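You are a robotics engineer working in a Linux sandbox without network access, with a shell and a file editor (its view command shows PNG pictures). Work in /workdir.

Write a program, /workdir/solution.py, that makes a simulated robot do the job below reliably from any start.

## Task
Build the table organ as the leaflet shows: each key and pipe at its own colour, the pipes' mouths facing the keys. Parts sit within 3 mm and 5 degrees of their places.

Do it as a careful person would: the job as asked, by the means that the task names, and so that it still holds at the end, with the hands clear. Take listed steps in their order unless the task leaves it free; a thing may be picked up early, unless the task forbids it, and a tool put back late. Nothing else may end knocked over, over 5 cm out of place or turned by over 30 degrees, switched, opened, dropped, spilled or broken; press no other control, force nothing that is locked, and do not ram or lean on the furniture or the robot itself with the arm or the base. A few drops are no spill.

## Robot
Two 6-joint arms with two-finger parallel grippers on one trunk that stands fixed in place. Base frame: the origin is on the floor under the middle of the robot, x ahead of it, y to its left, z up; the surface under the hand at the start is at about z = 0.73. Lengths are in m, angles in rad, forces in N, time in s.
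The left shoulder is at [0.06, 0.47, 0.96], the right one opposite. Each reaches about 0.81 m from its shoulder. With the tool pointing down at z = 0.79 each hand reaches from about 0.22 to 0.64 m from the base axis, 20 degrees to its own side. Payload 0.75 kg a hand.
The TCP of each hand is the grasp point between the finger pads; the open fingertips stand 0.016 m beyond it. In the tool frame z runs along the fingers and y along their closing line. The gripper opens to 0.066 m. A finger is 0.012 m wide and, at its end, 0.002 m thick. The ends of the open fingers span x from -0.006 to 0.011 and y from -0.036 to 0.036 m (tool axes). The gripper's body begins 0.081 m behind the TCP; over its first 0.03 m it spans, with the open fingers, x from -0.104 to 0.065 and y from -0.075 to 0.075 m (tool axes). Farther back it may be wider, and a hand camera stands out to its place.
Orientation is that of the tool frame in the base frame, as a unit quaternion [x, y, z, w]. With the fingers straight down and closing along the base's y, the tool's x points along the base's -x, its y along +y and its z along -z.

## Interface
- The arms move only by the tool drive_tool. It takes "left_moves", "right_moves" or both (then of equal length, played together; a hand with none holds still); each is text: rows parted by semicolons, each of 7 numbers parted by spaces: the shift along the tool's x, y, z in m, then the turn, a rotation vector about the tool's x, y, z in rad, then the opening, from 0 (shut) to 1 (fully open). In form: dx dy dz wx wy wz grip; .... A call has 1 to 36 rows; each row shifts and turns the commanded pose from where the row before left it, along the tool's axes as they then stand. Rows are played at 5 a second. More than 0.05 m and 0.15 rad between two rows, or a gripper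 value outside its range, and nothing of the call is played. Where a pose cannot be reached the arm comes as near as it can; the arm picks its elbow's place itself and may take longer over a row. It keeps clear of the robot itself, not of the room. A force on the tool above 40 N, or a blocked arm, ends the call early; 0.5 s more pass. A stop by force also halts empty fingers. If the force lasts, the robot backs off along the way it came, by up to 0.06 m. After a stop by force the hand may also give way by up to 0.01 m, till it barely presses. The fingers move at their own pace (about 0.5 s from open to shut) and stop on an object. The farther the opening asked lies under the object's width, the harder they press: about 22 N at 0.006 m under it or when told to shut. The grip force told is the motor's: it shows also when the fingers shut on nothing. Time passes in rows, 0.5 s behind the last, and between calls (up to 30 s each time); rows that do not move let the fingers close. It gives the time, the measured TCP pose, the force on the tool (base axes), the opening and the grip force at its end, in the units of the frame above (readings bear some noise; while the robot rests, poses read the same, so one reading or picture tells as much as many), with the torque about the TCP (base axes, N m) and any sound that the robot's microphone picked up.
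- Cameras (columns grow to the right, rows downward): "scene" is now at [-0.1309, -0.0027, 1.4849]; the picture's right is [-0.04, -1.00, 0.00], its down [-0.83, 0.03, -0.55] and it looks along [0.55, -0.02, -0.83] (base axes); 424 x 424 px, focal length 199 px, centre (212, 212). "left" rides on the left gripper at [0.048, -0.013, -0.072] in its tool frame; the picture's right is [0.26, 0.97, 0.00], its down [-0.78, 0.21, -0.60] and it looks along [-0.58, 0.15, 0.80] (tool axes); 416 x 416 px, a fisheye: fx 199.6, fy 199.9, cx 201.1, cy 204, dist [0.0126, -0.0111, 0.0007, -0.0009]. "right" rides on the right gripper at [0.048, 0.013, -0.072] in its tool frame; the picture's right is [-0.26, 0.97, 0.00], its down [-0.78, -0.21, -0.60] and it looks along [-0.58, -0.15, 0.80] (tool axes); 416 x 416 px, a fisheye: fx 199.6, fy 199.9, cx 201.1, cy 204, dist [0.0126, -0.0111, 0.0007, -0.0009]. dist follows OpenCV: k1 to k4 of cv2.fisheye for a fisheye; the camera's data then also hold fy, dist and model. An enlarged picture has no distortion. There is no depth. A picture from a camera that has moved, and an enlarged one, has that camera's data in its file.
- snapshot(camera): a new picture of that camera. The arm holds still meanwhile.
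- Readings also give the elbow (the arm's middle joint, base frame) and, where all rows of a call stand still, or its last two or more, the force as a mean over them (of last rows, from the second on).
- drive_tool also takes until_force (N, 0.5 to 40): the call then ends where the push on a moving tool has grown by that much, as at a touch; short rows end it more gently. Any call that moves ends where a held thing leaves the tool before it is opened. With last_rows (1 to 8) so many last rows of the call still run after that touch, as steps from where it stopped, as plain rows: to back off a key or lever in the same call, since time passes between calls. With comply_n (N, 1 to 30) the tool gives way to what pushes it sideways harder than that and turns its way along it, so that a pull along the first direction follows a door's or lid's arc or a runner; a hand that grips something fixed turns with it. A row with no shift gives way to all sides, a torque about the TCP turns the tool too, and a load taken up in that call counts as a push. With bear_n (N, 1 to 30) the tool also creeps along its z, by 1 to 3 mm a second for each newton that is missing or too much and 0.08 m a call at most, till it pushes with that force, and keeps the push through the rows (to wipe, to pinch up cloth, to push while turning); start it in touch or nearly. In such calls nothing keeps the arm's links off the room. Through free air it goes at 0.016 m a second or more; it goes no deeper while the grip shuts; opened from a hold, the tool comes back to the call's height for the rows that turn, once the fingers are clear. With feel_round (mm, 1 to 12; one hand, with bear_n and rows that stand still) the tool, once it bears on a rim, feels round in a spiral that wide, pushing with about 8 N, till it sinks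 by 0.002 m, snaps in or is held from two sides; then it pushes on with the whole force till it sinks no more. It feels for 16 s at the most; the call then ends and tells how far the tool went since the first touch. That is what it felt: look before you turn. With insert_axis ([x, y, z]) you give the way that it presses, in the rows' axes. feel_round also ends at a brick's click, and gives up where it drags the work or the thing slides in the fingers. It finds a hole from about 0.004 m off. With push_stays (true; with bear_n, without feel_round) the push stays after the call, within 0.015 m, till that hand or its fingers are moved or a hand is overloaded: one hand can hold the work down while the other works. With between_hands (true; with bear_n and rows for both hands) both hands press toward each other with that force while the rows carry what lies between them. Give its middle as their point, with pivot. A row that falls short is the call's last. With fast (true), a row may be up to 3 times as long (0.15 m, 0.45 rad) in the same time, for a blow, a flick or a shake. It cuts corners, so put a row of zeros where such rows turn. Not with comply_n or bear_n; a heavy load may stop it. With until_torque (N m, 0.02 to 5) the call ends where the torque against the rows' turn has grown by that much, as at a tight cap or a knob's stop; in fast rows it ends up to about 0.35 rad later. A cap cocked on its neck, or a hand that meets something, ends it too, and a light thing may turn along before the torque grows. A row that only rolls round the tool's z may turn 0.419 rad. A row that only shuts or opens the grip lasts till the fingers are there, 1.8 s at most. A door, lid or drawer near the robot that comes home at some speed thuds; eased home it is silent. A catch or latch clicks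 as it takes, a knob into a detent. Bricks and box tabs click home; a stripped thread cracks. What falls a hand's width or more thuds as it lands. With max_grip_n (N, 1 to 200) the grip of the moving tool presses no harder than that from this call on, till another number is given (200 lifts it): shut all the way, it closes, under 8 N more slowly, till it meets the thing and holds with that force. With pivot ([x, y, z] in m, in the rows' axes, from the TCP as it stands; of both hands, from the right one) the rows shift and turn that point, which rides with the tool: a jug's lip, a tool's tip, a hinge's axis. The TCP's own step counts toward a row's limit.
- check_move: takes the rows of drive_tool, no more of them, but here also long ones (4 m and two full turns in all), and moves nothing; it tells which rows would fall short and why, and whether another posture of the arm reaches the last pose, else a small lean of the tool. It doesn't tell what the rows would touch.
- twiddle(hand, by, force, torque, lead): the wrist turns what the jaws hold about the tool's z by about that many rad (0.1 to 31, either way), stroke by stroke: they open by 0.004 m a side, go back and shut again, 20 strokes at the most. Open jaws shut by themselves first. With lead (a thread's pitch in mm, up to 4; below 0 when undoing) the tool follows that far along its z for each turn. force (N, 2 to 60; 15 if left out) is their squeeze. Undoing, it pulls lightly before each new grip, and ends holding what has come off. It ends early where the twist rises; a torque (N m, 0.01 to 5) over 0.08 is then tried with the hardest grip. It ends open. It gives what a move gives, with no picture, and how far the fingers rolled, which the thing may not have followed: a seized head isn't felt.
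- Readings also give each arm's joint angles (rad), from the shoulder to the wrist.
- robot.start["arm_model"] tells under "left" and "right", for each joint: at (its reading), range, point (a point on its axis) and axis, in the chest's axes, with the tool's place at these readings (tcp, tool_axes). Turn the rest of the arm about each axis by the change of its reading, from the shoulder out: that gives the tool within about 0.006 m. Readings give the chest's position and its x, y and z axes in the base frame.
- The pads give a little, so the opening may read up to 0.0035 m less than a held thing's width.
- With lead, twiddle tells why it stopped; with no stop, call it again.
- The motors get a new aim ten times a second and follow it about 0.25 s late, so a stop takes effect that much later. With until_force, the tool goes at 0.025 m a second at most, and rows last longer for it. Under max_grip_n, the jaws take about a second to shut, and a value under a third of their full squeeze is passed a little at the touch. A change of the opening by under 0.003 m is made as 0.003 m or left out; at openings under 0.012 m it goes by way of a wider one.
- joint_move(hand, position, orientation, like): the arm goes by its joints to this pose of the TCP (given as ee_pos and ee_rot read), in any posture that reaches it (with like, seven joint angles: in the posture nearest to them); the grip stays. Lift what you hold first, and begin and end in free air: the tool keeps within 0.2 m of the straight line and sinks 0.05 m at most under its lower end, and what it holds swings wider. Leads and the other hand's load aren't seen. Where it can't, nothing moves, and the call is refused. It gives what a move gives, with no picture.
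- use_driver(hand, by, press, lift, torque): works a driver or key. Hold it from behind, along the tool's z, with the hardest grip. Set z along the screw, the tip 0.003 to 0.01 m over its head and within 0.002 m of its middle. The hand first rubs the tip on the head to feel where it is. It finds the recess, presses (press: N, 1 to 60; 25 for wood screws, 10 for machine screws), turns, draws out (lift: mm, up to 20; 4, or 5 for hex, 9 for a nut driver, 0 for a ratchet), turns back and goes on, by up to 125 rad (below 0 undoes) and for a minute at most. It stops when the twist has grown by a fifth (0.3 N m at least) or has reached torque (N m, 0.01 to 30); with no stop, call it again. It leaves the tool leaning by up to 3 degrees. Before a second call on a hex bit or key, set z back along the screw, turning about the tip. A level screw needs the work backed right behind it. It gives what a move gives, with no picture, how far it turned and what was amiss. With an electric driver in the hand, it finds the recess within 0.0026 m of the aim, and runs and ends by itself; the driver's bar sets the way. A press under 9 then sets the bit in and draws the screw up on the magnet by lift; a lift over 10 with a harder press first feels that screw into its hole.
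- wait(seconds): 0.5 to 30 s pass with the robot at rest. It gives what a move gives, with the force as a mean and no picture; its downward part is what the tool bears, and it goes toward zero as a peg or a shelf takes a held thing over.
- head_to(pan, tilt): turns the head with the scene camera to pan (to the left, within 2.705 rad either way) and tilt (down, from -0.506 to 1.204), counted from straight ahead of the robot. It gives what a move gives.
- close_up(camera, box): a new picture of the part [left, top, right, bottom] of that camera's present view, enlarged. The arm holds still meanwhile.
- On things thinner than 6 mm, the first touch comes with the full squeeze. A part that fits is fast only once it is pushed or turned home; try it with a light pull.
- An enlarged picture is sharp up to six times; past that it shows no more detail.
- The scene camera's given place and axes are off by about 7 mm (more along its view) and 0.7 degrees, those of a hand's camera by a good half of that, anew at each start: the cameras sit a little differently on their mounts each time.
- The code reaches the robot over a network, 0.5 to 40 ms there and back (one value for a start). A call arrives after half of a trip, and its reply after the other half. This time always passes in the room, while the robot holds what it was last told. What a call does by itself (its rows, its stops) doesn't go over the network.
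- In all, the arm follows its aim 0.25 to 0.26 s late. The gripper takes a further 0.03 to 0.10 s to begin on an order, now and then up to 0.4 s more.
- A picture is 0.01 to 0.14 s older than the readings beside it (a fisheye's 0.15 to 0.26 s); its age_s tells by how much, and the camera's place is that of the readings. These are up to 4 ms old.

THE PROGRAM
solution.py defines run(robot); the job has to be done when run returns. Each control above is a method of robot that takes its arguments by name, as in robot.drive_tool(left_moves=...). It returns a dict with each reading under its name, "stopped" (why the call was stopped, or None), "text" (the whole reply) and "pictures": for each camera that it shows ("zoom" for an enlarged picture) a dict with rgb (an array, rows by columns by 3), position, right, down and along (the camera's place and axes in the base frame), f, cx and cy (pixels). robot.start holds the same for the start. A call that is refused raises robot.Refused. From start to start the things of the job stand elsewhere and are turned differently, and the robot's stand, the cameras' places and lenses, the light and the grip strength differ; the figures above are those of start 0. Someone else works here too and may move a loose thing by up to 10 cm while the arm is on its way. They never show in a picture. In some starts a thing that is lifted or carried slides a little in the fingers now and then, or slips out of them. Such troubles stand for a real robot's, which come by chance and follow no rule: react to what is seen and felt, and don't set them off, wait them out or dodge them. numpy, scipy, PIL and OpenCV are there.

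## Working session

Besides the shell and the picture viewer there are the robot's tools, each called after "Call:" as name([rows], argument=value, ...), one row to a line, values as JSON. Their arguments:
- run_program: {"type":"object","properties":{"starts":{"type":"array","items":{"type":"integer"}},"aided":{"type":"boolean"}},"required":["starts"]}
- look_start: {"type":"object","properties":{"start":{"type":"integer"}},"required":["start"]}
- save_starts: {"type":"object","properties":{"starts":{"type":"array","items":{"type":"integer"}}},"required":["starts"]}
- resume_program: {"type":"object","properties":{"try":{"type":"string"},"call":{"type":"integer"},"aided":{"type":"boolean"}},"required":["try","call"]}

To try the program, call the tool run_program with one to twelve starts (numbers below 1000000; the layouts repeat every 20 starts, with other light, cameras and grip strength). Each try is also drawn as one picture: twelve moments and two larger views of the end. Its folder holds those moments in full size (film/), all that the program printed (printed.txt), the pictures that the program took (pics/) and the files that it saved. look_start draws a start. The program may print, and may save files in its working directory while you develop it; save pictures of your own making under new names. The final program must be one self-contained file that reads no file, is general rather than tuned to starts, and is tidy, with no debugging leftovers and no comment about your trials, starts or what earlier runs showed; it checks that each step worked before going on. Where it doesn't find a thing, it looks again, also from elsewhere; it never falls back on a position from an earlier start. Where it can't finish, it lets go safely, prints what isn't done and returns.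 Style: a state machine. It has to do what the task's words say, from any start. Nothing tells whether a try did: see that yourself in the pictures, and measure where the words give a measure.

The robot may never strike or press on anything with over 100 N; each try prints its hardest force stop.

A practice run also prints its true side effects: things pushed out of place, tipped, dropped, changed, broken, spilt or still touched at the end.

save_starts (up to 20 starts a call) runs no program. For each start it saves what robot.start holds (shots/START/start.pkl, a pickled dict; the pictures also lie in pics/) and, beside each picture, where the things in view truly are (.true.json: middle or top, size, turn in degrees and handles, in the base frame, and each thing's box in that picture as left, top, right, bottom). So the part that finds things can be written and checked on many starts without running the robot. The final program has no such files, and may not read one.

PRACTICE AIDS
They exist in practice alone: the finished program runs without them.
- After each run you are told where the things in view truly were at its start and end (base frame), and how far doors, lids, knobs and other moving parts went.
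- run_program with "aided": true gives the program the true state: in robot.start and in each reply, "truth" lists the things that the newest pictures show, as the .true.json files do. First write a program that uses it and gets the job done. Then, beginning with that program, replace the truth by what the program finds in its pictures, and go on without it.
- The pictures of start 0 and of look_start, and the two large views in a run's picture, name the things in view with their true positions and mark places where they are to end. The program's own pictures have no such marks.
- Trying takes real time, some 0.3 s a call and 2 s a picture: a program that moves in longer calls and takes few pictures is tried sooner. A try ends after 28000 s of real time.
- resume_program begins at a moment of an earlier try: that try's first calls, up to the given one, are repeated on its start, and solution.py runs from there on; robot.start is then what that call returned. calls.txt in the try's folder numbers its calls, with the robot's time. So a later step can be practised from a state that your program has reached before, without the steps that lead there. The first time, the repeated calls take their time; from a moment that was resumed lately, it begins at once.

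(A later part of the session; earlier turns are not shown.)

```bash
cd /workdir && cat parts/60_planning.py
```

```text
# ---------------------------------------------------------------- planning

STAND_OFFS = (0.05, 0.08)
HOVER = 0.022
PICK_GAPS = (0.016, 0.011, 0.007)
RELEASE_GAPS = (0.014, 0.009, 0.005)
SWAP_GAP = 0.014
SWAP_COST = 1.1
BODIES_APART = 0.15
DETOUR_COST = 3.0
NO_WAY = (np.inf, None, [])
KEEP_BONUS = 0.5
UPWARD_EXITS = [(0, 0, 0.05), (-0.04, 0, 0.17)]
SIDEWAYS_EXITS = [(0.08, 0, 0.03), (-0.08, 0, 0.03), (0, 0.08, 0.03), (0, -0.08, 0.03)]
LEAST_OUTREACH = 0.09
PARKING = (0.25, 0.62, 1.12)
BEARABLE, EASY = 2.2, 1.25
PULLS = np.arange(0.02, 0.25, 0.02)
PULL_SPARE = 0.03
WALL_GAP = 0.007
MOST_DROP = 0.008
STRADDLE_COST = 2.0
CHEST_GYRATION = 0.15


def strain(q):
    """How awkward a posture is: a stretched elbow, a straight wrist, a joint near its limit."""
    tight = np.maximum(0, np.maximum(q - HIGHEST, LOWEST - q) + 0.2)
    return 5 * max(0, 0.95 - q[2]) ** 2 + 12 * max(0, 0.55 - abs(q[4])) ** 2 + 8 * (tight ** 2).sum()


def posture_for(side, poses, slack=0.0):
    """The least strained joint angles for a row of nearby poses, with their strain; or None."""
    best = None
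    rows = [postures(side, poses[0])]
    if not any(allowed(q, slack * RESERVE) for q in rows[0]):
        return None
    rows += [postures(side, T) for T in poses[1:]]
    for qs in zip(*rows):
        if all(allowed(q, slack * RESERVE) and abs(q[4]) > 0.25 - 0.1 * slack and np.abs(q - qs[0]).max() < 0.8 + slack / 2
               and outreach(q) > LEAST_OUTREACH for q in qs):
            cost = max(strain(q) for q in qs)
            if best is None or cost < best[0]:
                best = cost, qs
    return best


def backed(T, distance):
    return T @ shift(z=-distance)


class Hold:
    """An arm's grasp of a part that is at the pose T. Postures: at the part, backed off from it, and raised with it."""

    def __init__(self, arm, grasp, T, qs=(), gap=SWAP_GAP, stand_off=STAND_OFFS[0], cost=0.0):
        self.arm, self.grasp, self.T, self.qs = arm, grasp, T, qs
        self.gap, self.stand_off, self.cost = gap, stand_off, cost


def holds(arms, grasps, T, obstacles, gaps, lift, slack=0.0):
    """The ways in which the arms can hold a part at T, come and go, and raise it by lift. slack is the share of the margins given up."""
    found, keep = [], 1 - slack
    for grasp in grasps:
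        tool = T @ grasp.T
        able = [arm for arm in arms if any(allowed(q, slack * RESERVE) for q in postures(arm.side, tool))]
        fingers = finger_points(grasp.width + gaps[0])
        stand_off = able and next((d for d in STAND_OFFS if obstacles.clearance(apply(backed(tool, d), fingers), 0.01) > 0.007 * keep), 0)
        if not stand_off:
            continue
        leeways = [obstacles.clearance(apply(tool, finger_track(grasp.width + gap, stand_off)), min(gap / 2, 0.005)) for gap in gaps]
        widest = int(np.argmax(leeways))
        for arm in able if leeways[widest] > (0.4 - 2 * slack) * MM else ():
            best = posture_for(arm.side, [tool, backed(tool, stand_off), raised(tool, lift)], slack)
            room = best and min(arm_room(arm.side, q, HAND_POINTS, obstacles, 0.025) for q in best[1])
            if best and room > 0.006 * keep:
                tightness = (1 - room / 0.025) ** 2 + 2 * (1 - leeways[widest] / 0.005) ** 2 + 0.1 * widest + 10 * (stand_off - STAND_OFFS[0])
                found.append(Hold(arm, grasp, T, best[1], gaps[widest], stand_off, best[0] + tightness + grasp.cost / 2))
    return sorted(found, key=lambda h: h.cost)


def careful(found, pipes):
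    """Holds, the best first. A pipe that the fingers brush stays leaning, so it costs much to come near one."""
    for hold in found:
        fingers = np.vstack([finger_points(hold.grasp.width + gap) for gap in (0, hold.gap)])
        hold.cost += 16 * (1 - max(0, pipes.clearance(apply(hold.T @ hold.grasp.T, fingers), 0.0075)) / 0.0075) ** 2
    return sorted(found, key=lambda h: h.cost)


def hooks(hold, part, others):
    """Whether a part or the fingers on it, as they are lifted, catch on something that reaches over them."""
    points = apply(hold.T, np.vstack([part.surface, apply(hold.grasp.T, finger_points(hold.grasp.width))]))
    return any(others.clearance(points + height * Z, 0.001) < 0 for height in np.arange(0.01, lift_for(part), 0.006))


def column(points):
    """Some points, with the room just over them and that under them on the table."""
    return np.vstack([points, points + 0.025 * Z, points * (1, 1, 0) + (TABLE + 0.01) * Z])


def room_between(given, taken):
    """The clearance of two hands on one part, also as each of them comes or goes."""
    relative = inv(given.T) @ taken.T
    closed = HAND_BODY.grown(0.012) + finger_boxes(given.width + SWAP_GAP)
    points = np.vstack([finger_points(taken.width + SWAP_GAP), HAND_POINTS])
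    return min(closed.clearance(apply(T, points), 0.03) for T in (relative, backed(relative, 0.03), shift(z=0.03) @ relative))


def can_meet(given, taken):
    return np.linalg.norm(given.body - taken.body) > BODIES_APART and room_between(given, taken) > 0.014


def built(parts, chest_T):
    """The solids of parts in their places."""
    return sum((part.shape.boxes.moved(chest_T @ part.homes[0]) for part in parts), Boxes())


def lift_for(part):
    return 0.055 if part.kind == "pipe" else 0.045


def trailed(T, handle, step):
    """The pose of the chest at T after a point of it has been drawn by step over the table."""
    for _ in range(8):
        lever = T[:3, :3] @ handle
        turn = np.cross(lever, step / 8)[2] / (lever @ lever + CHEST_GYRATION ** 2)
        T = shift(*step / 8) @ T @ flat(*handle, turn) @ shift(*-handle)
    return T


class Planner:
    """Chooses grasps, hand-overs and paths."""

    def __init__(self, scene):
        self.scene = scene
        self.rng = np.random.default_rng(1)
        self.lenses = {side: View(scene.robot.start["pictures"][side], scene.white[side]) for side in SIDES}

    def still(self, *but):
        return self.scene.obstacles(*self.scene.arms, *but)

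    def pipes(self, *but):
        return sum((p.boxes() for p in self.scene.parts if p.kind == "pipe" and p not in but), Boxes())

    def picks(self, part, *but, T=None, slack=0.0):
        T = part.T if T is None else T
        grasps = part.grasps + (part.spare if tilt_of(T) > 30 * DEG else [])
        found = holds(self.scene.arms, grasps, T, self.still(part, *but), PICK_GAPS, lift_for(part), slack)
        others = sum((p.boxes() for p in self.scene.loose()[1:-1] if p not in (part, *but)), Boxes())
        return careful([hold for hold in found if slack or not hooks(hold, part, others)], self.pipes(part, *but))

    def touches(self, pipe):
        """The ways to hold a pipe where it stands, with no need to lift it."""
        return careful(holds(self.scene.arms, pipe.grasps, pipe.T, self.still(pipe), PICK_GAPS, 0.0, slack=0.5), self.pipes(pipe))

    def lying_in(self, room, *but):
        """The loose parts that reach into some boxes."""
        return [p for p in self.scene.loose()[1:-1] if p not in but and p.T is not None and room.clearance(apply(p.T, p.surface)) < 0.015]

    def places(self, part, arms, grasps, slack=0.0, more_pipes=Boxes()):
        obstacles = self.still(part) + more_pipes
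        found = [hold for home in part.homes for hold in
                 holds(arms, grasps, self.scene.chest.T @ home, obstacles, RELEASE_GAPS, part.depth + HOVER, slack)]
        for hold in found:
            hold.cost += np.log1p((self.blur(part, hold) / MM) ** 2)
        return careful(found, self.pipes(part) + more_pipes)

    def first_pipe(self, pipes):
        """Which of some pipes to set in first: the first of the order that is easiest as a whole."""
        scene = self.scene

        @cache
        def effort(pipe, before):
            near = scene.by_distance(pipe.T[:3, 3])[0]
            places = self.places(pipe, scene.arms, pipe.square, more_pipes=built(before, scene.chest.T))
            neighbours = sum(apart(p.homes[0], pipe.homes[0])[0] < 0.04 for p in scene.parts if p in before or p.seat is not None)
            return min((hold.cost + SWAP_COST * (hold.arm is not near) for hold in places), default=100) + 1.5 * (neighbours > 1)

        return min(permutations(pipes), key=lambda order: sum(effort(p, frozenset(order[:k])) ** 2 for k, p in enumerate(order)))[0]

    def blur(self, part, hold):
        """How badly the hand's camera can tell where the held part's feet are on the chest."""
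        side, chest = hold.arm.side, self.scene.chest
        tool = inv(CAMERA_MOUNTS[side])
        held = tool @ inv(hold.grasp.T)
        base = held @ inv(raised(hold.T, part.depth)) @ chest.T
        fingers = finger_boxes(hold.grasp.width).moved(tool)
        cov = 0
        for shape, T, prior, cover in ((part.shape, held, carried(IN_HAND, inv(hold.grasp.T)), fingers),
                                       (self.scene.shape_of(chest), base, carried(HAND_ERROR, base), fingers + part.shape.boxes.moved(held))):
            line = Outline(self.lenses[side], shape, T, cover, spacing=9.0)
            J = edge_jacobian(self.lenses[side], line, T) * np.sqrt(line.weight * (line.inner != line.outer))[:, None]
            cov += carried(np.linalg.inv(J.T @ J + np.linalg.inv(prior)), inv(T) @ held)
        return max(np.sqrt(np.trace(carried(cov, shift(*foot))[:2, :2])) for foot in part.feet)

    def swap(self, part, giver, given, taker, taken):
        """Where two arms can hold a part at once with these grasps: the giver's and the taker's Hold, or None."""
        if not can_meet(given, taken):
            return None
        middle = (given.T[:3, 3] + taken.T[:3, 3]) / 2
        inward = [np.array([0.3, 0.8 * SIDES[arm.side], -0.5]) for arm in (giver, taker)]
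        facing = Rotation.align_vectors(inward + [X], [given.T[:3, 2], taken.T[:3, 2], given.T[:3, 0]], (1, 1, 0.01))[0]
        obstacles, found = self.still(part), []
        for _ in range(60):
            R = (Rotation.from_rotvec(self.rng.normal(0, (0.3, 0.7, 0.3))) * facing).as_matrix()
            T = pose(R, self.rng.uniform((0.32, -0.12, 0.93), (0.45, 0.12, 1.12)) - R @ middle)
            both = [posture_for(arm.side, [T @ g.T, backed(T @ g.T, 0.06)]) for arm, g in ((giver, given), (taker, taken))]
            if None not in both:
                found.append((both[0][0] + both[1][0] + 3 * (apply(T, middle)[2] - 0.93), T, both[0][1], both[1][1]))
        for cost, T, mine, theirs in sorted(found, key=lambda f: f[0])[:12]:
            limbs = arm_boxes(giver.side, mine[0], given.width).only(slice(-2, None)) + HAND_BODY.grown(-0.005).moved(T @ given.T)
            if (obstacles.clearance(apply(T, part.surface)) > 0.035
                    and all(arm_room(giver.side, q, HAND_POINTS, obstacles, 0.04) > 0.035 for q in mine)
                    and all(arm_room(taker.side, q, HAND_POINTS, obstacles + limbs, 0.04) > 0.035 for q in theirs)):
                cost += 1 - room_between(given, taken) / 0.03 + taken.cost / 2
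                return Hold(giver, given, T, mine, cost=cost / 2), Hold(taker, taken, T, theirs)
        return None

    def swap_toward(self, part, starts, ends):
        """The cheapest way from a start to an end on the other arm: its cost, the start and the hand-over; or None."""
        pairs = [(a.cost + b.cost, a, b) for a in starts for b in ends if a.arm is not b.arm]
        best = None
        for cost, a, b in sorted(pairs, key=lambda pair: pair[0]):
            if best and cost + SWAP_COST > best[0] - 0.5:
                break
            meeting = self.swap(part, a.arm, a.grasp, b.arm, b.grasp)
            if meeting and (best is None or cost + SWAP_COST + meeting[0].cost < best[0]):
                best = cost + SWAP_COST + meeting[0].cost, a, meeting
        return best

    def round_trip(self, part, start, ends):
        """Like swap_toward, by way of the other hand, for the ends on the same arm as the start."""
        arm, helper = start.arm, self.scene.other(start.arm)
        ends, grasps = [end for end in ends if end.arm is arm][:12], part.square + (part.spare if part.kind == "pipe" else [])
        vias = [Hold(helper, grasp, part.T, cost=grasp.cost / 4) for grasp in grasps if not grasp.leans and can_meet(start.grasp, grasp)]
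        for _ in range(4):
            back = self.swap_toward(part, vias, ends)
            if not back:
                break
            meeting = self.swap(part, arm, start.grasp, helper, back[1].grasp)
            if meeting:
                return start.cost + back[0] + meeting[0].cost + SWAP_COST, start, meeting
            vias.remove(back[1])
        return None

    def cheapest(self, part, starts, ends, best):
        """The cost, the start and the first hand-over of a way to one of the ends that beats the best one so far; else that one."""
        if ends and best[0] > starts[0].cost + ends[0].cost + SWAP_COST:
            best = min(best, self.swap_toward(part, starts, ends) or NO_WAY, key=lambda way: way[0])
        if ends and best[0] > starts[0].cost + ends[0].cost + 2 * SWAP_COST + 1:
            best = min(best, self.round_trip(part, starts[0], ends) or NO_WAY, key=lambda way: way[0])
        return best

    def best_start(self, part, picks, places):
        """The square pick from which a part gets to one of the places most easily, or None."""
        square = [pick for pick in picks if not pick.grasp.leans]
        direct = [(a.cost + b.cost, a, [b]) for a in square for b in places if a.arm is b.arm and a.grasp is b.grasp]
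        return self.cheapest(part, square, places, min(direct + [NO_WAY], key=lambda way: way[0]))[1] if square else None

    def first_hold(self, part, picks):
        """How to pick a part up. If no good grasp leads to its place, it is taken as it comes, to be laid down anew."""
        places = self.places(part, self.scene.arms, part.square)
        if not places:
            raise Trouble(f"no hand can reach the place of the {part.name}")
        easiest = next((pick for pick in picks if not pick.grasp.leans), None)
        if not easiest or easiest.cost > picks[0].cost + 2 * SWAP_COST:
            return picks[0]
        start = self.best_start(part, picks, places)
        return start if start and start.cost < easiest.cost + DETOUR_COST else easiest

    def next_holds(self, arm):
        """For a held part: its Hold at its place, or the two Holds of a hand-over (perhaps the first of two), or none."""
        part = arm.part
        now = Hold(arm, Grasp(arm.grasp, arm.width, arm.planned.cost), part.T)
        direct = [(hold.cost - KEEP_BONUS, now, [hold]) for hold in self.places(part, [arm], [now.grasp], slack=0.5)]
        best = (direct + [NO_WAY])[0]
        return (best if best[0] < SWAP_COST else self.cheapest(part, [now], self.places(part, self.scene.arms, part.square), best))[2]

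    def free_spots(self, arm, part, grasp, keep_clear):
        """Holds that set a part down between level fingers, as near to a way of resting and to the table as the grasp allows."""
        obstacles, fingers = self.still(part) + keep_clear, apply(grasp.T, finger_points(grasp.width + PICK_GAPS[0]))
        others, eye = obstacles.only(slice(1, None)), inv(self.scene.head.T)
        cover, line = self.scene.solids(part, *self.scene.arms).moved(eye), part.squared(grasp.T)[:3, 1]
        ways = [(part.falls, lean) for lean in (0, 25, 50)] if part.kind == "pipe" else [(part.rests, 0), (part.falls, 0)]
        for rests, lean in ways:
            found = []
            for _ in range(8000):
                if len(found) == 40:
                    break
                yaw, spin = self.rng.uniform(-np.pi, np.pi, 2)
                R = Rz(yaw) @ Rx(lean * DEG) @ Rz(spin) @ rests[self.rng.integers(len(rests))].T[:3, :3]
                low, high = part.extent(pose(R))
                lowest = np.clip((fingers @ R[2]).min() - 0.002, low[2] - MOST_DROP, low[2])
                T = pose(R, (*self.rng.uniform(*self.scene.table - (low[:2], high[:2])), TABLE - lowest))
                points = apply(T, part.surface)
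                if abs(R[2] @ line) < 0.3 and others.clearance(points) > 0.015 and cover.hide(apply(eye, points)).mean() < 0.1:
                    found += holds([arm], [grasp], T, obstacles, PICK_GAPS[:1], lift_for(part))
            for hold in found:
                room = others.clearance(column(apply(hold.T, part.surface)))
                hold.cost += 1.5 - 30 * room + STRADDLE_COST * (room < 0.005)
            if found:
                return sorted(found, key=lambda h: h.cost + apart(h.T, part.T)[0])
        return []

    def resting_place(self, arm, keep_clear):
        """A Hold that sets the held part down, if possible where it leaves room for others and can be taken on; or None."""
        part = arm.part
        spots = self.free_spots(arm, part, Grasp(arm.grasp, arm.width), keep_clear)
        if not spots:
            return None
        for other in self.lying_in(keep_clear):
            wanted = [apply(spot.T, other.surface) for pick in self.picks(other, part)[:2]
                      for spot in self.free_spots(pick.arm, other, pick.grasp.square, keep_clear)]
            left = [sum(part.shape.boxes.moved(spot.T).clearance(points) > 0.02 for points in wanted) for spot in spots]
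            spots = [spot for spot, count in zip(spots, left) if count >= max(left) / 2]
        places = self.places(part, self.scene.arms, part.square)
        hopeful = (spot for spot in spots[:20] if places and self.best_start(part, self.picks(part, T=spot.T), places))
        return next(hopeful, spots[0])

    def aside_hold(self, part, keep_clear):
        """How to pick a part up so that it can be set down elsewhere."""
        picks = self.picks(part)
        options = [(pick.cost + spot.cost + 10 * tilt_of(spot.T), pick)
                   for arm in self.scene.arms for pick in [p for p in picks if p.arm is arm][:3]
                   for spot in self.free_spots(arm, part, pick.grasp.square, keep_clear)[:1]]
        if not options:
            raise Trouble(f"the {part.name} can't be moved out of the way")
        return min(options, key=lambda option: option[0])[1]

    def within_reach(self, chest_T, effort):
        """Whether, with the chest at chest_T, no part still to come costs more than effort. Worked out by taking the organ apart."""
        scene, rest = self.scene, list(self.scene.parts)
        fixed = self.still(scene.chest, *rest) + scene.chest.shape.boxes.moved(chest_T)

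        def easy(part):
            others = [p for p in rest if p is not part]
            around = fixed + built(others, chest_T) + self.pipes(*rest)
            pipes = built([p for p in others if p.kind == "pipe"], chest_T)
            return any(hold.cost < effort for home in part.homes for grasp in part.square for hold in
                       careful(holds(scene.arms, [grasp], chest_T @ home, around, RELEASE_GAPS, part.depth + HOVER), pipes))

        while rest:
            last = next((p for p in rest[::-1] if p.step == rest[-1].step and (p.seat is not None or easy(p))), None)
            if not last:
                return False
            rest.remove(last)
        return True

    def wall_holds(self, arms, grasps, T):
        sunk = self.scene.chest.shape.boxes.moved(raised(T, -0.012))
        return holds(arms, grasps, T, self.still(*self.scene.loose()[:-1]) + sunk, (WALL_GAP,), 0.0)

    def pulls(self, distance, starts):
        """The best ways to draw the chest nearer by a distance and a little more: the cost, both Holds and its pose at that distance."""
        chest, options = self.scene.chest, []
        fixed, rim = self.still(chest, *self.scene.parts), chest.surface[np.abs(chest.surface[:, 2] + 0.02) < 0.015]
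        for start, swing in product(starts, (0, -20, 20)):
            handle, line = apply(start.grasp.T, FINGERTIP), Rz(swing * DEG) @ -X
            goal = trailed(chest.T, handle, (distance + PULL_SPARE) * line)
            points = apply(goal, rim)
            if points[:, 0].min() > DECK_SHADOW and fixed.clearance(points) > 0.012:
                options += [(start.cost + end.cost + abs(swing) / 40, start, end, trailed(chest.T, handle, distance * line))
                            for end in self.wall_holds([start.arm], [start.grasp], goal) if np.abs(end.qs[0] - start.qs[0]).max() < 1.3]
        return sorted(options, key=lambda option: option[0])[:12]

    def pull(self):
        """The chest's Holds at both ends of a pull, or None if none is needed.

        It is the shortest pull that makes all places bearable, else the one that brings them nearest.
        If they are bearable already, it is a short pull that makes them easy.
        """
        chest, nearest = self.scene.chest, []
        if self.within_reach(chest.T, EASY):
            return None
        bearable, starts = self.within_reach(chest.T, BEARABLE), self.wall_holds(self.scene.arms, wall_grasps(), chest.T)
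        for distance in PULLS[:3] if bearable else PULLS:
            for cost, start, end, T in self.pulls(distance, starts):
                if self.within_reach(T, EASY if bearable else BEARABLE):
                    return start, end
                nearest.append((apply(T, chest.surface)[:, 0].max() + 0.02 * cost + 0.1 * distance, start, end))
        return min(nearest, key=lambda way: way[0])[1:] if nearest and not bearable else None

    def route(self, arm, goal, widening=0.12):
        """Joint angles by which an arm and its load get to goal with a berth that widens away from both ends."""
        obstacles, points, start = self.scene.obstacles(arm, arm.part), arm.points(), arm.q
        ends = [(q, arm_room(arm.side, q, points, obstacles, 0.04)) for q in (start, goal)]
        least_outreach = min(LEAST_OUTREACH, outreach(start)) - 0.01
        lever = np.linalg.norm(points + HAND * Z, axis=1).max()
        sweep = np.array([0.4 + lever, 0.4 + lever, FOREARM + lever, lever, lever, np.linalg.norm(points[:, :2], axis=1).max()])

        def length(path):
            return (np.abs(np.diff(path, axis=0)) @ sweep).sum()

        def spare(q):
            needed = min(0.03, *(min(room, 0.6 * room) + widening * length([q, end]) - 1e-4 for end, room in ends))
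            return min(arm_room(arm.side, q, points, obstacles, 0.055) - needed, outreach(q) - least_outreach)

        def free(a, b):
            if any(spare(a + t * (b - a)) < 0 for t in (1, 0.5, 0.25, 0.75)):
                return False
            t = 0.0
            while t < 1 and (room := spare(a + t * (b - a))) >= 0:
                t += (room + 0.008) / (length([a, b]) + 1e-6)
            return t >= 1

        def exits(q):
            T, chest = tool_at(arm.side, q), self.scene.chest.T
            steps = UPWARD_EXITS + [Rz(0 if chest is None else yaw_of(chest)) @ step for step in SIDEWAYS_EXITS]
            poses = [backed(T, 0.07), raised(backed(T, 0.05), 0.08)] + [shift(*step) @ T for step in steps]
            vias = [v for P in poses for v in postures(arm.side, P) if allowed(v, RESERVE / 2) and np.abs(v - q).max() < 1.2]
            return [[]] + [[v] for v in vias if abs(v[4]) > STRAIGHT_WRIST and free(q, v)]

        if ends[1][1] < -0.004:
            raise Trouble(f"something is where the {arm.side} arm is to go")
        if free(start, goal):
            return [goal]
        outs, ins = [[start] + e for e in exits(start)], [e + [goal] for e in exits(goal)]
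        for a, b in sorted(((a, b) for a in outs for b in ins), key=lambda p: length(p[0] + p[1])):
            if free(a[-1], b[0]):
                return a[1:] + b
        for attempt in range(150):
            via = start + self.rng.uniform(0.1, 0.9, 6) * (goal - start) + self.rng.normal(0, 0.15 + attempt / 200, 6)
            via = partway(start, np.clip(via - (0, 0.3, 0, 0, 0, 0), LOWEST + (0, 0, 0.5, 0, 0, 0), HIGHEST), 1)
            a = next((a for a in outs[::-1] if free(a[-1], via)), None)
            b = a and next((b for b in ins[::-1] if free(via, b[0])), None)
            if b:
                return a[1:] + [via] + b
        if widening > 0.01:
            return self.route(arm, goal, widening / 4)
        raise Trouble(f"the {arm.side} arm finds no free way")

    def viewpoint(self, arm, target, tilt, distance, roll=0, swing=0):
        """A free posture from which a hand's camera sees a point beside the fingers, or None."""
        heading = np.arctan2(*(target - shoulder_of(arm.side))[1::-1]) + swing * DEG
        obstacles = self.scene.obstacles(arm)
        for more_tilt, farther in ((0, 0), (12, 0), (0, 0.05), (12, 0.05), (24, 0.05), (12, 0.11), (24, 0.11), (36, 0.11)):
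            R = Rz(heading) @ Ry(-(tilt + more_tilt) * DEG) @ DOWN @ Rz(roll * DEG)
            eye = target - (distance + farther) * R @ (-0.3, 0, 0.95)
            best = posture_for(arm.side, [pose(R, eye - R @ arm.mount[:3, 3])])
            if best and arm_room(arm.side, best[1][0], arm.points(), obstacles, 0.05) > 0.045:
                return best[1][0]
        return None

    def lookout(self, part):
        """The arm and the posture from which a hand's camera best faces a part's front, wherever that may be; or None."""
        solids, options = self.scene.solids(part, *self.scene.arms), []
        for arm, tilt, swing in product(self.scene.arms, (-55, 10, 35, 55), (0, -45, 45, -90, 90)):
            q = self.viewpoint(arm, apply(part.T, part.surface.mean(0)), tilt, 0.2, swing=swing)
            if q is not None:
                eye = inv(tool_at(arm.side, q) @ arm.mount)
                facing = max(part.front.facing(eye @ T, solids.moved(eye)).mean() for T in part.likely_poses())
                options.append((min(facing, 0.7) - 0.1 * strain(q), arm, q))
        return max(options, key=lambda option: option[0])[1:] if options else None

    def calibration_postures(self, arm):
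        """Postures from which a hand's camera sees much of the chest, each unlike the ones before it."""
        chest, view, found = self.scene.chest, copy(self.lenses[arm.side]), []
        for x, tilt, roll, swing in product((-0.09, 0, 0.09), (10, 35), (0, 75, 150, -80), (-30, 0, 30)):
            q = self.viewpoint(arm, apply(chest.T, x * X), tilt, 0.19, roll, swing)
            if q is not None:
                view.T = tool_at(arm.side, q) @ arm.mount
                found.append((q, self.scene.showing(view, chest) * np.exp(-2 * strain(q))))
        chosen = []
        while found and len(chosen) < 8:
            novelty = [min((np.linalg.norm((q - c) * (2, 2, 2, 1, 1.5, 0.35)) for c in chosen), default=1) for q, _ in found]
            chosen.append(found.pop(np.argmax(np.multiply(novelty, [worth for _, worth in found])))[0])
        return chosen
```

```bash
cd /workdir && ls runs/048_start300/pics | awk -F_ '$1>=135 && $1<=165' | grep png | tr '\n' ' '; cat t75.py
```

```text
137_right.png 138_zoom.png 139_zoom.png 140_zoom.png 147_right.png 151_right.png 156_right.png 160_right.png import sys; N=sys.argv[2]
exec(open('show.py').read().rsplit("if __name__",1)[0])
ims=[loadpic(picfile(int(n)))['rgb'] for n in N.split(',')]
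save('tmp/show.png',grid(ims,3,480,N.split(',')))
```

```bash
cd /workdir && cat show.py | head -40; python t75.py 48.300 148,158,166,176,186,195
```

```text
exec(open('lib.py').read())
import os
_a=sys.argv[1].split('.'); run=sorted(glob.glob('runs/%03d_start%s'%(int(_a[0]),_a[1] if len(_a)>1 else '*')))[0]; L=pickle.load(open(run+'/log.pkl','rb'))
TH={t.name:t for t in make_parts()+[make_chest(),make_stand()]}
_pc=[int(l.split()[0]) for l in open(run+'/calls.txt') if l.split()[-1] in('snapshot','close_up')]
_pf=[f for f in sorted(glob.glob(run+'/pics/*.png'),key=lambda f:int(os.path.basename(f).split('_')[0])) if not os.path.basename(f).startswith('000')]
assert len(_pc)==len(_pf),(len(_pc),len(_pf))
def picfile(n): return _pf[_pc.index(n)]
def viewof(n):
    f=picfile(n); cam=os.path.basename(f)[:-4].split('_')[1]; cam='scene' if cam=='zoom' else cam
    return View(loadpic(f),L['fits'][0]['white'][cam])
if __name__=='__main__':
    ims=[];names=[]
    for n in map(int,sys.argv[2].split(',')):
        v=viewof(n); F=[f for f in L['fits'] if f['pic']==n]; s=832/v.image.shape[0]
        ims.append(overlay(v,[(TH[f['name']].shape,f['T'],Boxes(*f['cover'])) for f in F],s)); names.append('%d '%n+' '.join('%s %.2f'%(f['name'][:7],f['share']) for f in F))
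    c=int(sys.argv[3]) if len(sys.argv)>3 else min(3,len(ims))
    save('tmp/show.png',grid(ims,c,min(832,1500//c),names))
```

View /workdir/tmp/show.png

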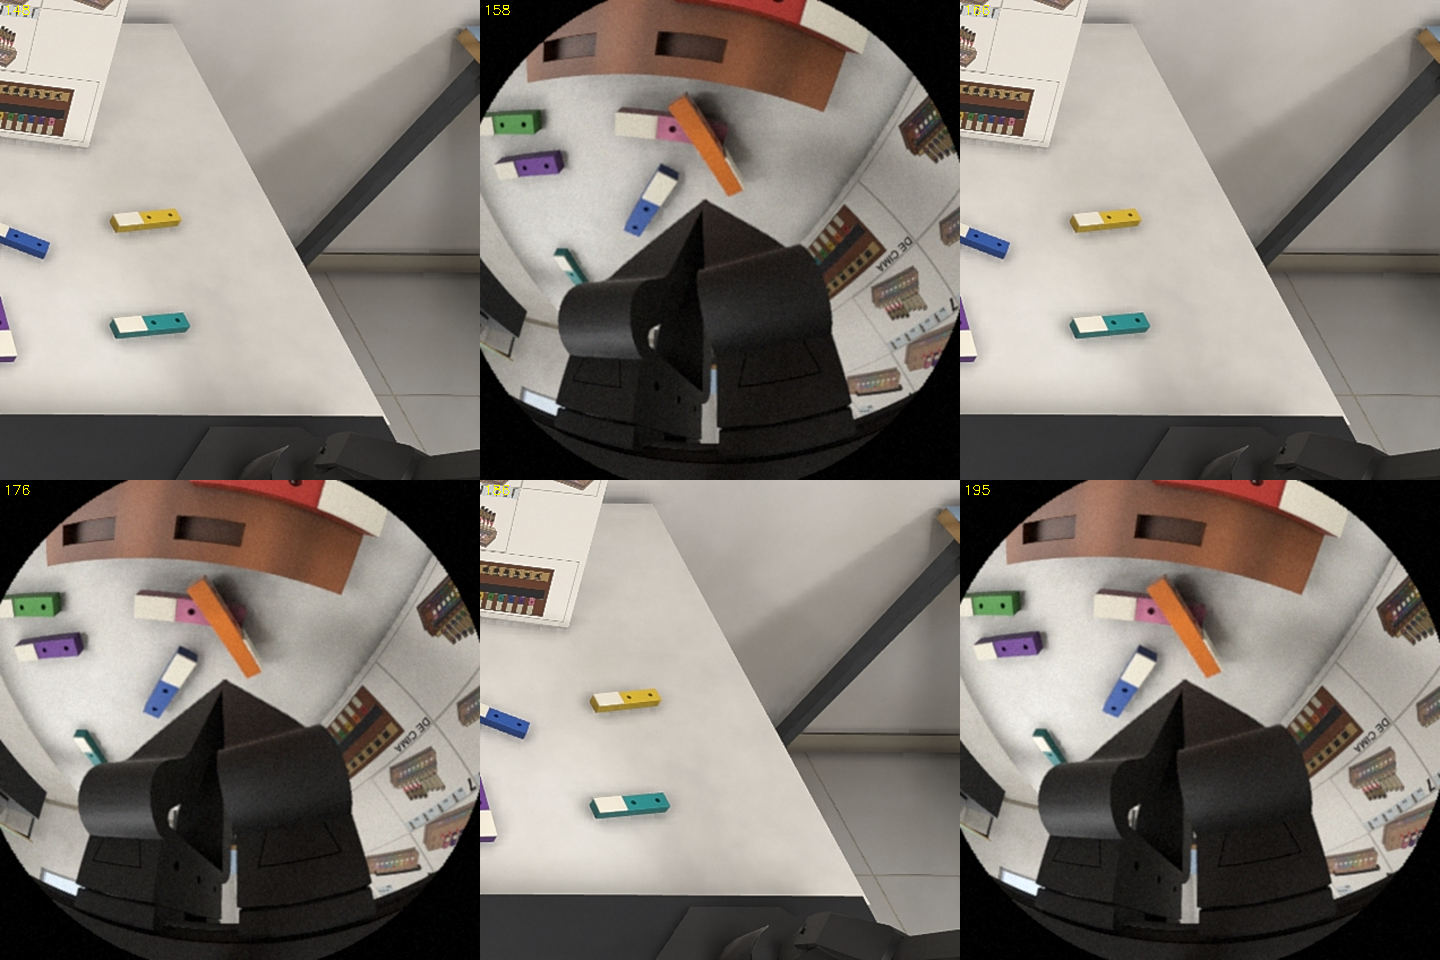

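```bash
cd /workdir && cat parts/50_scene.py
```

```text
# ---------------------------------------------------------------- what is where

HEAD_TILT = 0.9
DECK_EDGE = np.array([0.176, 0, 0.835])
DECK = Boxes.of(((-0.3, -0.7, 0.772), DECK_EDGE + 0.7 * Y))
DECK_SHADOW = 0.235
TABLE_REACH = (0.95, 0.75)
FREE_TABLE = ((0.27, -0.5), (0.72, 0.5))
FIXTURES = Boxes.of(((-1, -2, 0), (2, 2, TABLE)), ((-0.2, -0.07, 0), (-0.06, 0.07, 1.38)), ((-0.22, -0.12, 1.38), (-0.03, 0.12, 1.6)),
                    ((-0.02, 0.39, 0), (0.13, 0.55, 0.96)), ((-0.02, -0.55, 0), (0.13, -0.39, 0.96)))
ANY_PIPE = Boxes.of(((-0.018, -0.018, 0), (0.018, 0.018, PIPE_HEIGHTS[0] * MM)))
ON_TABLE = spread((4, 4, 0.5), (0.3, 0.3, 3))
IN_HAND = spread((1.5, 0.6, 1.5), (0.45, 2.5, 0.45))
SLIPPED = spread((7, 1, 7), (0.7, 12, 0.7))
JUST_SEEN = spread(0.5, 0.1)
HAND_ERROR = spread(2.5, 0.6)
FIT_FLOOR = spread(0.12, 0.05)
ROUGHLY = spread((8, 8, 0.5), (0.3, 0.3, 8))
ASKEW = spread(7, 10)
LEDGES = (10, 40, CHEST_HEIGHT + 2, CHEST_HEIGHT + 22)
LEAST_SHARE = 0.12
WOODS = ("oak", "pine")


class Astray(Trouble):
    """The chest has to be found anew."""


class Gone(Trouble):
    """A hand's camera doesn't show the thing that it reaches for."""


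def upright(cov, T):
    """A spread along the base's axes, expressed in the frame of a thing at T."""
    return carried(cov, pose(T[:3, :3]))


def grounded(view, thing, T):
    """If T is nearly a resting pose: that pose, on the camera's ray through the thing. A picture tells little about depth."""
    for rest in thing.rests + thing.falls:
        floor = T @ inv(rest.T)
        if tilt_of(floor) < 4 * DEG and abs(floor[2, 3] - TABLE) < 0.009:
            ray = apply(T, thing.surface.mean(0)) - view.T[:3, 3]
            return levelled(shift(*ray * (TABLE - floor[2, 3]) / ray[2]) @ floor, TABLE) @ rest.T
    return T


def likeliest(view, thing, groups, cover):
    """The two poses of each group that agree best with a picture, the best first."""
    scored = [sorted(((rough_score(view, thing.shape, inv(view.T) @ T, cover), T) for T in group), key=lambda g: -g[0]) for group in groups]
    return [T for score, T in sorted((g for group in scored for g in group[:2]), key=lambda g: -g[0]) if score > 0.12]


def guesses(view, rests, level, patches):
    """For each patch of a thing's paint in the picture, the resting poses that put the thing, or a part of it, there."""
    for rest in rests:
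        mark = apply(rest.T, rest.mark)
        for pixels in patches[rest.paint]:
            points = view.on_level(pixels[::1 + len(pixels) // 600], level + mark[2])[:, :2]
            middle, (sizes, axes) = points.mean(0), np.linalg.eigh(np.cov(points.T))
            if not 0.4 < np.sqrt(12 * sizes[1]) / rest.length < 1.6 or (np.abs(middle) > TABLE_REACH).any():
                continue
            slips = [-back * MM * X[:2] for back in (range(0, 17, 4) if points[:, 0].min() < DECK_SHADOW else [0])]
            if rest.axis is None:
                toward = view.T[:2, 3] - middle
                yaws = np.arctan2(toward[0], -toward[1]) + np.arange(-60, 61, 15) * DEG
            else:
                axis, along = rest.T[:3, :3] @ rest.axis, (points - middle) @ axes[:, 1]
                yaws = np.arctan2(axes[1, 1], axes[0, 1]) - np.arctan2(axis[1], axis[0]) + np.array([0, np.pi])
                ends = (along.min() + rest.length / 2, along.max() - rest.length / 2) if np.ptp(along) < 0.85 * rest.length else ()
                slips += [slip + end * axes[:, 1] for slip in slips for end in ends]
            if rest.paint == "oak":
                yaws, slips = yaws[0] + np.arange(-15, 16, 5) * DEG, np.array(list(product(range(-16, 33, 8), range(-20, 21, 10)))) * MM
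            yield [flat(*middle + slip, level, yaw) @ shift(*-mark[:2]) @ rest.T for yaw in yaws for slip in slips]


class Scene:
    """The robot's picture of the table, and the cameras that keep it true."""

    def __init__(self, robot):
        self.robot = robot
        self.arms = [Arm(robot, side) for side in SIDES]
        self.chest, self.stand, self.parts = make_chest(), make_stand(), make_parts()
        self.clutter = Boxes.of(((0.25, -0.7, TABLE), (0.9, 0.7, 0.96)))
        self.table, self.deck = np.array(FREE_TABLE), DECK
        self.white = {name: white_of(picture["rgb"], ROBOT_BLACK[name]) for name, picture in robot.start["pictures"].items()}
        self.head, self.head_error, self.calibrated = None, np.eye(4), False

    def fit_mount(self, arm, pictures):
        """Finds how a hand's camera sits from the fingers' silhouette, which is what is dark in all its pictures."""
        light = np.max([picture["rgb"] for picture in pictures], 0) / np.minimum(self.white[arm.side], 255)
        view, T = View({**pictures[0], "rgb": np.interp(light, (0.42, 1), (0.22, 1))}, np.ones(3)), inv(CAMERA_MOUNTS[arm.side])
        fit = locate(view, finger_outline(arm.width), T, carried(spread((2.3, 2.3, 5), 0.25), T), Boxes(), tries=4)
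        if fit.share > 0.7:
            arm.mount = inv(fit.T)

    def fit_offsets(self, sights, head_sight=None):
        """Fits the joints' offsets, the head camera's error and the chest's pose to views of the chest."""
        start = levelled(self.chest.T, TABLE + CHEST_HEIGHT * MM)
        prior = np.r_[np.tile((0.014, 0.018, 0.018, 0.035, 0.035, 0.035), 2), 0.005, 0.005, 0.008, [0.007] * 3, 0.03, 0.03, 0.05]

        def misfit(camera, chest, seen, cov):
            return np.linalg.solve(np.linalg.cholesky(cov + FIT_FLOOR), to_twist(inv(camera @ seen) @ chest))

        def residuals(x):
            chest, out = start @ flat(x[18], x[19], 0, x[20]), [x / prior]
            for arm, q, seen, cov in sights:
                camera = tool_at(arm.side, q + x[:12].reshape(2, 6)[self.arms.index(arm)]) @ arm.mount
                out.append(misfit(camera, chest, seen, cov + carried(spread(1.1, 0.3), seen)))
            if head_sight:
                out.append(misfit(head_sight[0] @ from_twist(x[12:18]), chest, *head_sight[1:]))
            return np.concatenate(out)

        x = np.zeros(21)
        for loss in ("linear", "soft_l1"):
            x = least_squares(residuals, x, x_scale=prior, loss=loss, f_scale=2.5, ftol=1e-4).x
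        for arm, offset in zip(self.arms, x[:12].reshape(2, 6)):
            arm.offset = offset
        if head_sight:
            self.head_error, self.calibrated = from_twist(x[12:18]), True
            self.chest.T = start @ flat(x[18], x[19], 0, x[20])

    def other(self, arm):
        return self.arms[arm is self.arms[0]]

    def by_distance(self, point):
        """The arms, the one nearer to a point first."""
        return sorted(self.arms, key=lambda arm: np.linalg.norm(point - shoulder_of(arm.side)))

    def solids(self, *but):
        """The boxes of all known things, both arms and the robot's deck."""
        return sum((t.boxes() for t in [self.chest, self.stand] + self.parts + self.arms if t not in but), self.deck)

    def obstacles(self, *but):
        """Also the clutter, and the places where a missing part may be: the stand's open holes, and where it seemed to be."""
        unseen = any(p.kind == "pipe" and p.T is None and not p.handled for p in self.parts)
        hidden = [ANY_PIPE.moved(self.stand.T @ shift(*hole)) for hole in self.open_holes()] if unseen else []
        hidden += [part.shape.boxes.moved(T) for part in self.parts if part.T is None for T in part.not_at]
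        return sum(hidden, FIXTURES + self.clutter + self.solids(*but))

    def open_holes(self):
        """The holes of the stand in which no known pipe is."""
        known = [part.T[:3, 3] for part in self.parts if part.kind == "pipe" and part.T is not None]
        holes = STAND_HOLES if self.stand.T is not None else []
        return [hole for hole in holes if all(np.linalg.norm(apply(self.stand.T, hole) - foot) > 0.025 for foot in known)]

    def put(self, thing, T):
        """Records a pose. What is seated on the chest goes with it."""
        thing.T = T
        for part in self.riders(thing):
            part.T = None if T is None else T @ part.seat

    def hand_view(self, arm):
        arm.settle()
        view = View(self.robot.snapshot(camera=arm.side)["pictures"][arm.side], self.white[arm.side])
        view.T, view.cov = arm.T @ arm.mount, HAND_ERROR
        return view

    def aim_head(self):
        self.robot.head_to(pan=0.0, tilt=HEAD_TILT)
        self.robot.wait(seconds=0.5)
        self.head = View(self.robot.snapshot(camera="scene")["pictures"]["scene"], self.white["scene"])

    def head_picture(self, box):
        for arm in self.arms:
            arm.settle()
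        return self.robot.close_up(camera="scene", box=[int(v) for v in box])["pictures"]["zoom"]

    def from_head(self, picture):
        view = View(picture, self.white["scene"])
        view.T, view.cov = view.read @ self.head_error, spread(1.5, 0.15) if self.calibrated else view.cov
        return view

    def head_view(self, points):
        """An enlarged picture of the head camera that shows the points."""
        uv = self.head.project(apply(inv(self.head.read @ self.head_error), points))
        size = int(np.clip(np.ptp(uv, axis=0).max() + 10, 70, 300))
        corner = np.clip((uv.min(0) + uv.max(0) - size) / 2, 0, self.head.image.shape[0] - size).astype(int)
        return self.from_head(self.head_picture([*corner, *corner + size]))

    def sight_chest(self, *more):
        """A view of the head camera that shows the chest and some more points, and the chest's fit in it."""
        view = self.head_view(np.vstack([apply(self.chest.T, self.chest.surface), *more]))
        fit = self.measure(view, self.chest, ON_TABLE)
        if not fit or apart(fit.T, self.chest.T)[0] > 0.02:
            raise Astray("the chest isn't where it was")
        return view, fit

    def overview(self):
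        """The whole table in three enlarged pictures side by side."""
        size = min(int(0.64 * self.head.focal[0]), self.head.image.shape[1] // 3)
        left, top = np.round(self.head.centre - (1.5 * size, 0.48 * size))
        tiles = [self.head_picture([left + k * size, top, left + (k + 1) * size, top + size]) for k in range(3)]
        return self.from_head({**tiles[0], "rgb": np.hstack([tile["rgb"] for tile in tiles])})

    def riders(self, thing):
        return [part for part in self.parts if part.seat is not None and thing is self.chest]

    def shape_of(self, thing):
        """The chest is seen with what is seated on it, and the pipe rack adds to its edges."""
        shape = thing.shape
        for part in self.riders(thing):
            shape = shape.joined(part.shape, part.seat, part.name == "pipe rack")
        return shape

    def cover(self, view, thing):
        """What else may hide a thing from a camera, in that camera's frame."""
        cover = self.solids(thing, *self.riders(thing)).moved(inv(view.T))
        return cover.only(cover.distances(np.zeros(3)) > LENS_ROOM)

    def measure(self, view, thing, cov, T=None, least=0.5, in_hand=False, fewest=20):
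        """Fits a thing that is expected at T (else where it was last seen). The fit's pose is in the base frame."""
        seen_at = inv(view.T) @ (thing.T if T is None else T)
        cov = cov if in_hand else cov + carried(view.cov, seen_at)
        shape, cover = self.shape_of(thing), self.cover(view, thing)
        fit = locate(view, shape, seen_at, cov, cover)
        if thing.long and view.from_afar and not in_hand and fit.share < 0.92:
            fit = slid(view, shape, fit, cov, cover)
        fit.T = view.T @ fit.T
        return fit if fit.share >= least and fit.found >= fewest else None

    def identify(self, view, thing, cov, in_hand=False):
        """Looks for the front of an unsure thing. Gives the turn by which its pose was put right."""
        fits = [(fit, turn) for turn in (thing.twins if thing.unsure else ())
                if (fit := self.measure(view, thing, carried(cov, turn), thing.T @ turn, in_hand=in_hand))]
        if not fits:
            return np.eye(4)
        fit, fitted = max(fits, key=lambda pair: pair[0].score)
        seen_at, cover = inv(view.T) @ fit.T @ inv(fitted), self.cover(view, thing)
        return self.reconsider(thing, [thing.front.support(view, seen_at @ turn, cover) for turn in thing.twins])

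    def reconsider(self, thing, more_support):
        """Takes a thing to be turned as its best supported twin. Gives the turn."""
        support = thing.support + more_support
        order = np.argsort(-support, kind="stable")
        turn = thing.twins[order[0]]
        thing.T, thing.support, thing.twins = thing.T @ turn, support[order], [inv(turn) @ thing.twins[k] for k in order]
        for arm in self.arms:
            if arm.part is thing:
                arm.grasp = inv(turn) @ arm.grasp
        return turn

    def showing(self, view, thing):
        """How many points of a thing's outline a camera should see."""
        line = Outline(view, self.shape_of(thing), inv(view.T) @ thing.T, self.cover(view, thing))
        return (line.inner != line.outer).sum()

    def in_sight(self, view, thing):
        return self.showing(view, thing) > 35

    def in_holes(self, view, thing):
        """For each hole of the stand over which a pipe's band or lip shows, the poses of that pipe in it."""
        rest = thing.rests[0]
        for hole in self.open_holes() if rest.axis is None else ():
            poses = (flat(*apply(self.stand.T, hole), yaw) for yaw in np.arange(0, 360, 15) * DEG)
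            yield [T for T in poses if (view.T[:3, 3] - T[:3, 3]) @ T[:3, 1] < 0.05
                   and any(view.shows(rest.paint, apply(T, mark), 0.012) for mark in (rest.mark, np.r_[rest.mark[:2], LIP_HEIGHT]))]

    def credible(self, view, thing, fit, askew):
        """Whether a fit rests on edges of all directions, has its own colour, isn't ruled out and, if askew, has something to lean on.

        A pose that shows clearly is ruled out only by a second failure there.
        """
        if thing in self.parts and tilt_of(fit.T) < 30 * DEG and thing.front.mistakable(view, inv(view.T) @ fit.T, self.cover(view, thing)):
            return False
        points = apply(fit.T, thing.surface)
        failures = sum(np.abs(thing.extent(fit.T) - thing.extent(T)).max() < 0.008 for T in thing.not_at)
        leans = self.solids(thing, *self.arms).clearance(points) < 0.01
        sunk = self.deck.clearance(points) < -0.004 or self.chest.boxes().clearance(points) < -0.012
        return fit.least_share > LEAST_SHARE and failures <= (fit.share > 0.75) and (not askew or leans and not sunk)

    def patches(self, view, paint):
        """The patches of a paint that aren't the robot nor, if it is a wood, a known part."""
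        known = self.arms + [part for part in self.parts if part.kind != "key" and paint in WOODS]
        return view.blobs(paint, sum((t.boxes() for t in known), self.deck).grown(0.002), 15 if paint == "oak" else 1)

    def find(self, view, thing, fallen=False):
        """Searches a whole picture for a thing as it is laid out on the table, or else as it may have fallen."""
        patches = {paint: self.patches(view, paint) for paint in {rest.paint for rest in thing.rests + thing.falls * fallen}}
        ways = [(self.in_holes(view, thing), ROUGHLY), (guesses(view, thing.rests, TABLE, patches), ROUGHLY)]
        if fallen and thing.falls:
            ways += [(guesses(view, thing.falls, TABLE, patches), ROUGHLY + spread(1, 2))]
            ways += [([[self.chest.T @ home for home in thing.homes]] if self.chest.T is not None else [], ASKEW)]
            ways += [(guesses(view, thing.rests + thing.falls, TABLE + level * MM, patches), ASKEW) for level in LEDGES]
        best = None
        for groups, cov in ways:
            for T in likeliest(view, thing, groups, self.deck.moved(inv(view.T)))[:4]:
                fit = self.measure(view, thing, upright(cov, T), T)
                if fit and (best is None or fit.merit > 1.04 * best.merit) and self.credible(view, thing, fit, cov is ASKEW):
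                    best = fit
                if best and best.share > 0.75 and not fallen:
                    return best
        return best

    def loose(self):
        """The things that stand by themselves, in the order in which they hide each other."""
        parts = [p for p in self.parts if p.seat is None and all(arm.part is not p for arm in self.arms)]
        return [self.chest] + sorted(parts, key=lambda p: p.kind == "pipe" and p.surface[:, 2].max()) + [self.stand]

    def missing(self):
        return [thing for thing in self.loose() if thing.T is None]

    def check(self, view):
        """Forgets the poses of loose things that the view shows to be gone."""
        for thing in self.loose():
            if thing.T is not None and self.in_sight(view, thing):
                fit = self.measure(view, thing, upright(ON_TABLE, thing.T))
                self.put(thing, grounded(view, thing, fit.T) if fit else None)

    def search(self, view):
        """Looks for the things whose poses aren't known: twice, as one that is found helps to find the next."""
        for thing in self.missing():
            fit = not thing.handled and self.find(view, thing)
            if fit and fit.share > 0.75:
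                self.discover(view, thing, fit)
        for thing in self.missing():
            fit = self.find(view, thing, fallen=thing.handled)
            if fit:
                self.discover(view, thing, fit)

    def discover(self, view, thing, fit):
        """Records a thing that was found. Another that was taken to be at that very spot has to be sought again."""
        for other in self.parts:
            if not other.handled and other.T is not None and apart(other.T, fit.T)[0] < 0.012:
                other.T = None
        self.put(thing, grounded(view, thing, fit.T))
        if thing.handled:
            thing.support = np.zeros(len(thing.twins))
            self.identify(view, thing, spread(1.5, 1))

    def rule_out(self, view, thing):
        """Forgets a pose at which a thing can't be taken, and searches a picture for another."""
        thing.not_at.append(thing.T)
        thing.T = None
        self.search(view)

    def mark_deck(self, view):
        """Moves the robot's dark deck to where its front edge shows."""
        xs, ys = np.arange(-0.04, 0.04, 0.0005), np.linspace(-0.42, 0.42, 43)
        points = DECK_EDGE + np.array([[(x, y, 0) for y in ys] for x in xs])
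        light = view.sample(view.tones[..., 2], view.project(apply(inv(view.T), points))) > -0.8
        slope, offset = siegelslopes(xs[light.argmax(0)], ys)
        self.deck = DECK.moved(flat(offset, 0, 0, -slope))

    def mark_table(self, view):
        """Draws the bounds of the free table in to short of its edges, where a picture turns darker all along a line."""
        xs, ys, steps = np.linspace(0.3, 0.6, 31), np.linspace(-0.5, 0.5, 51), np.arange(0, 0.25, 0.005)
        for end, axis, across, along in ((0, 0, 0.42 - steps, ys), (0, 1, -0.5 - steps, xs), (1, 1, 0.5 + steps, xs)):
            points = np.array([[(*np.roll((a, b), axis), TABLE) for b in along] for a in across])
            light = view.sample(view.tones[..., 2], view.project(apply(inv(view.T), points)))
            darker = np.percentile(light[:-4] - light[4:], 40, axis=1) > 0.08
            self.table[end, axis] = across[max(0, np.r_[darker, True].argmax() - 2)]

    def mark_clutter(self, view):
        """Whatever else shows at the back of the table (the leaflet, say) counts as a tall obstacle."""
        light = view.tones[..., 2]
        marked = (cv2.morphologyEx(light, cv2.MORPH_BLACKHAT, np.ones((7, 7))) > 0.13) | (np.abs(view.tones[..., 0]) > 0.25)
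        feet = view.on_level(np.argwhere(view.clear_of(self.solids().grown(0.012), marked))[:, ::-1], TABLE)
        feet = feet[(feet[:, 0] > 0.5) & (feet[:, 0] < 0.85) & (np.abs(feet[:, 1]) < 0.6)]
        self.clutter = Boxes()
        for y in np.arange(-0.6, 0.6, 0.03):
            xs = np.sort(feet[(feet[:, 1] >= y) & (feet[:, 1] < y + 0.03), 0])
            if len(xs) > 12:
                self.clutter += Boxes.of(*[((xs[4] + back, y, TABLE), (xs[4] + 0.15, y + 0.03, TABLE + top))
                                           for back, top in ((0, 0.08), (0.015, 0.16), (0.03, 0.26))])
```

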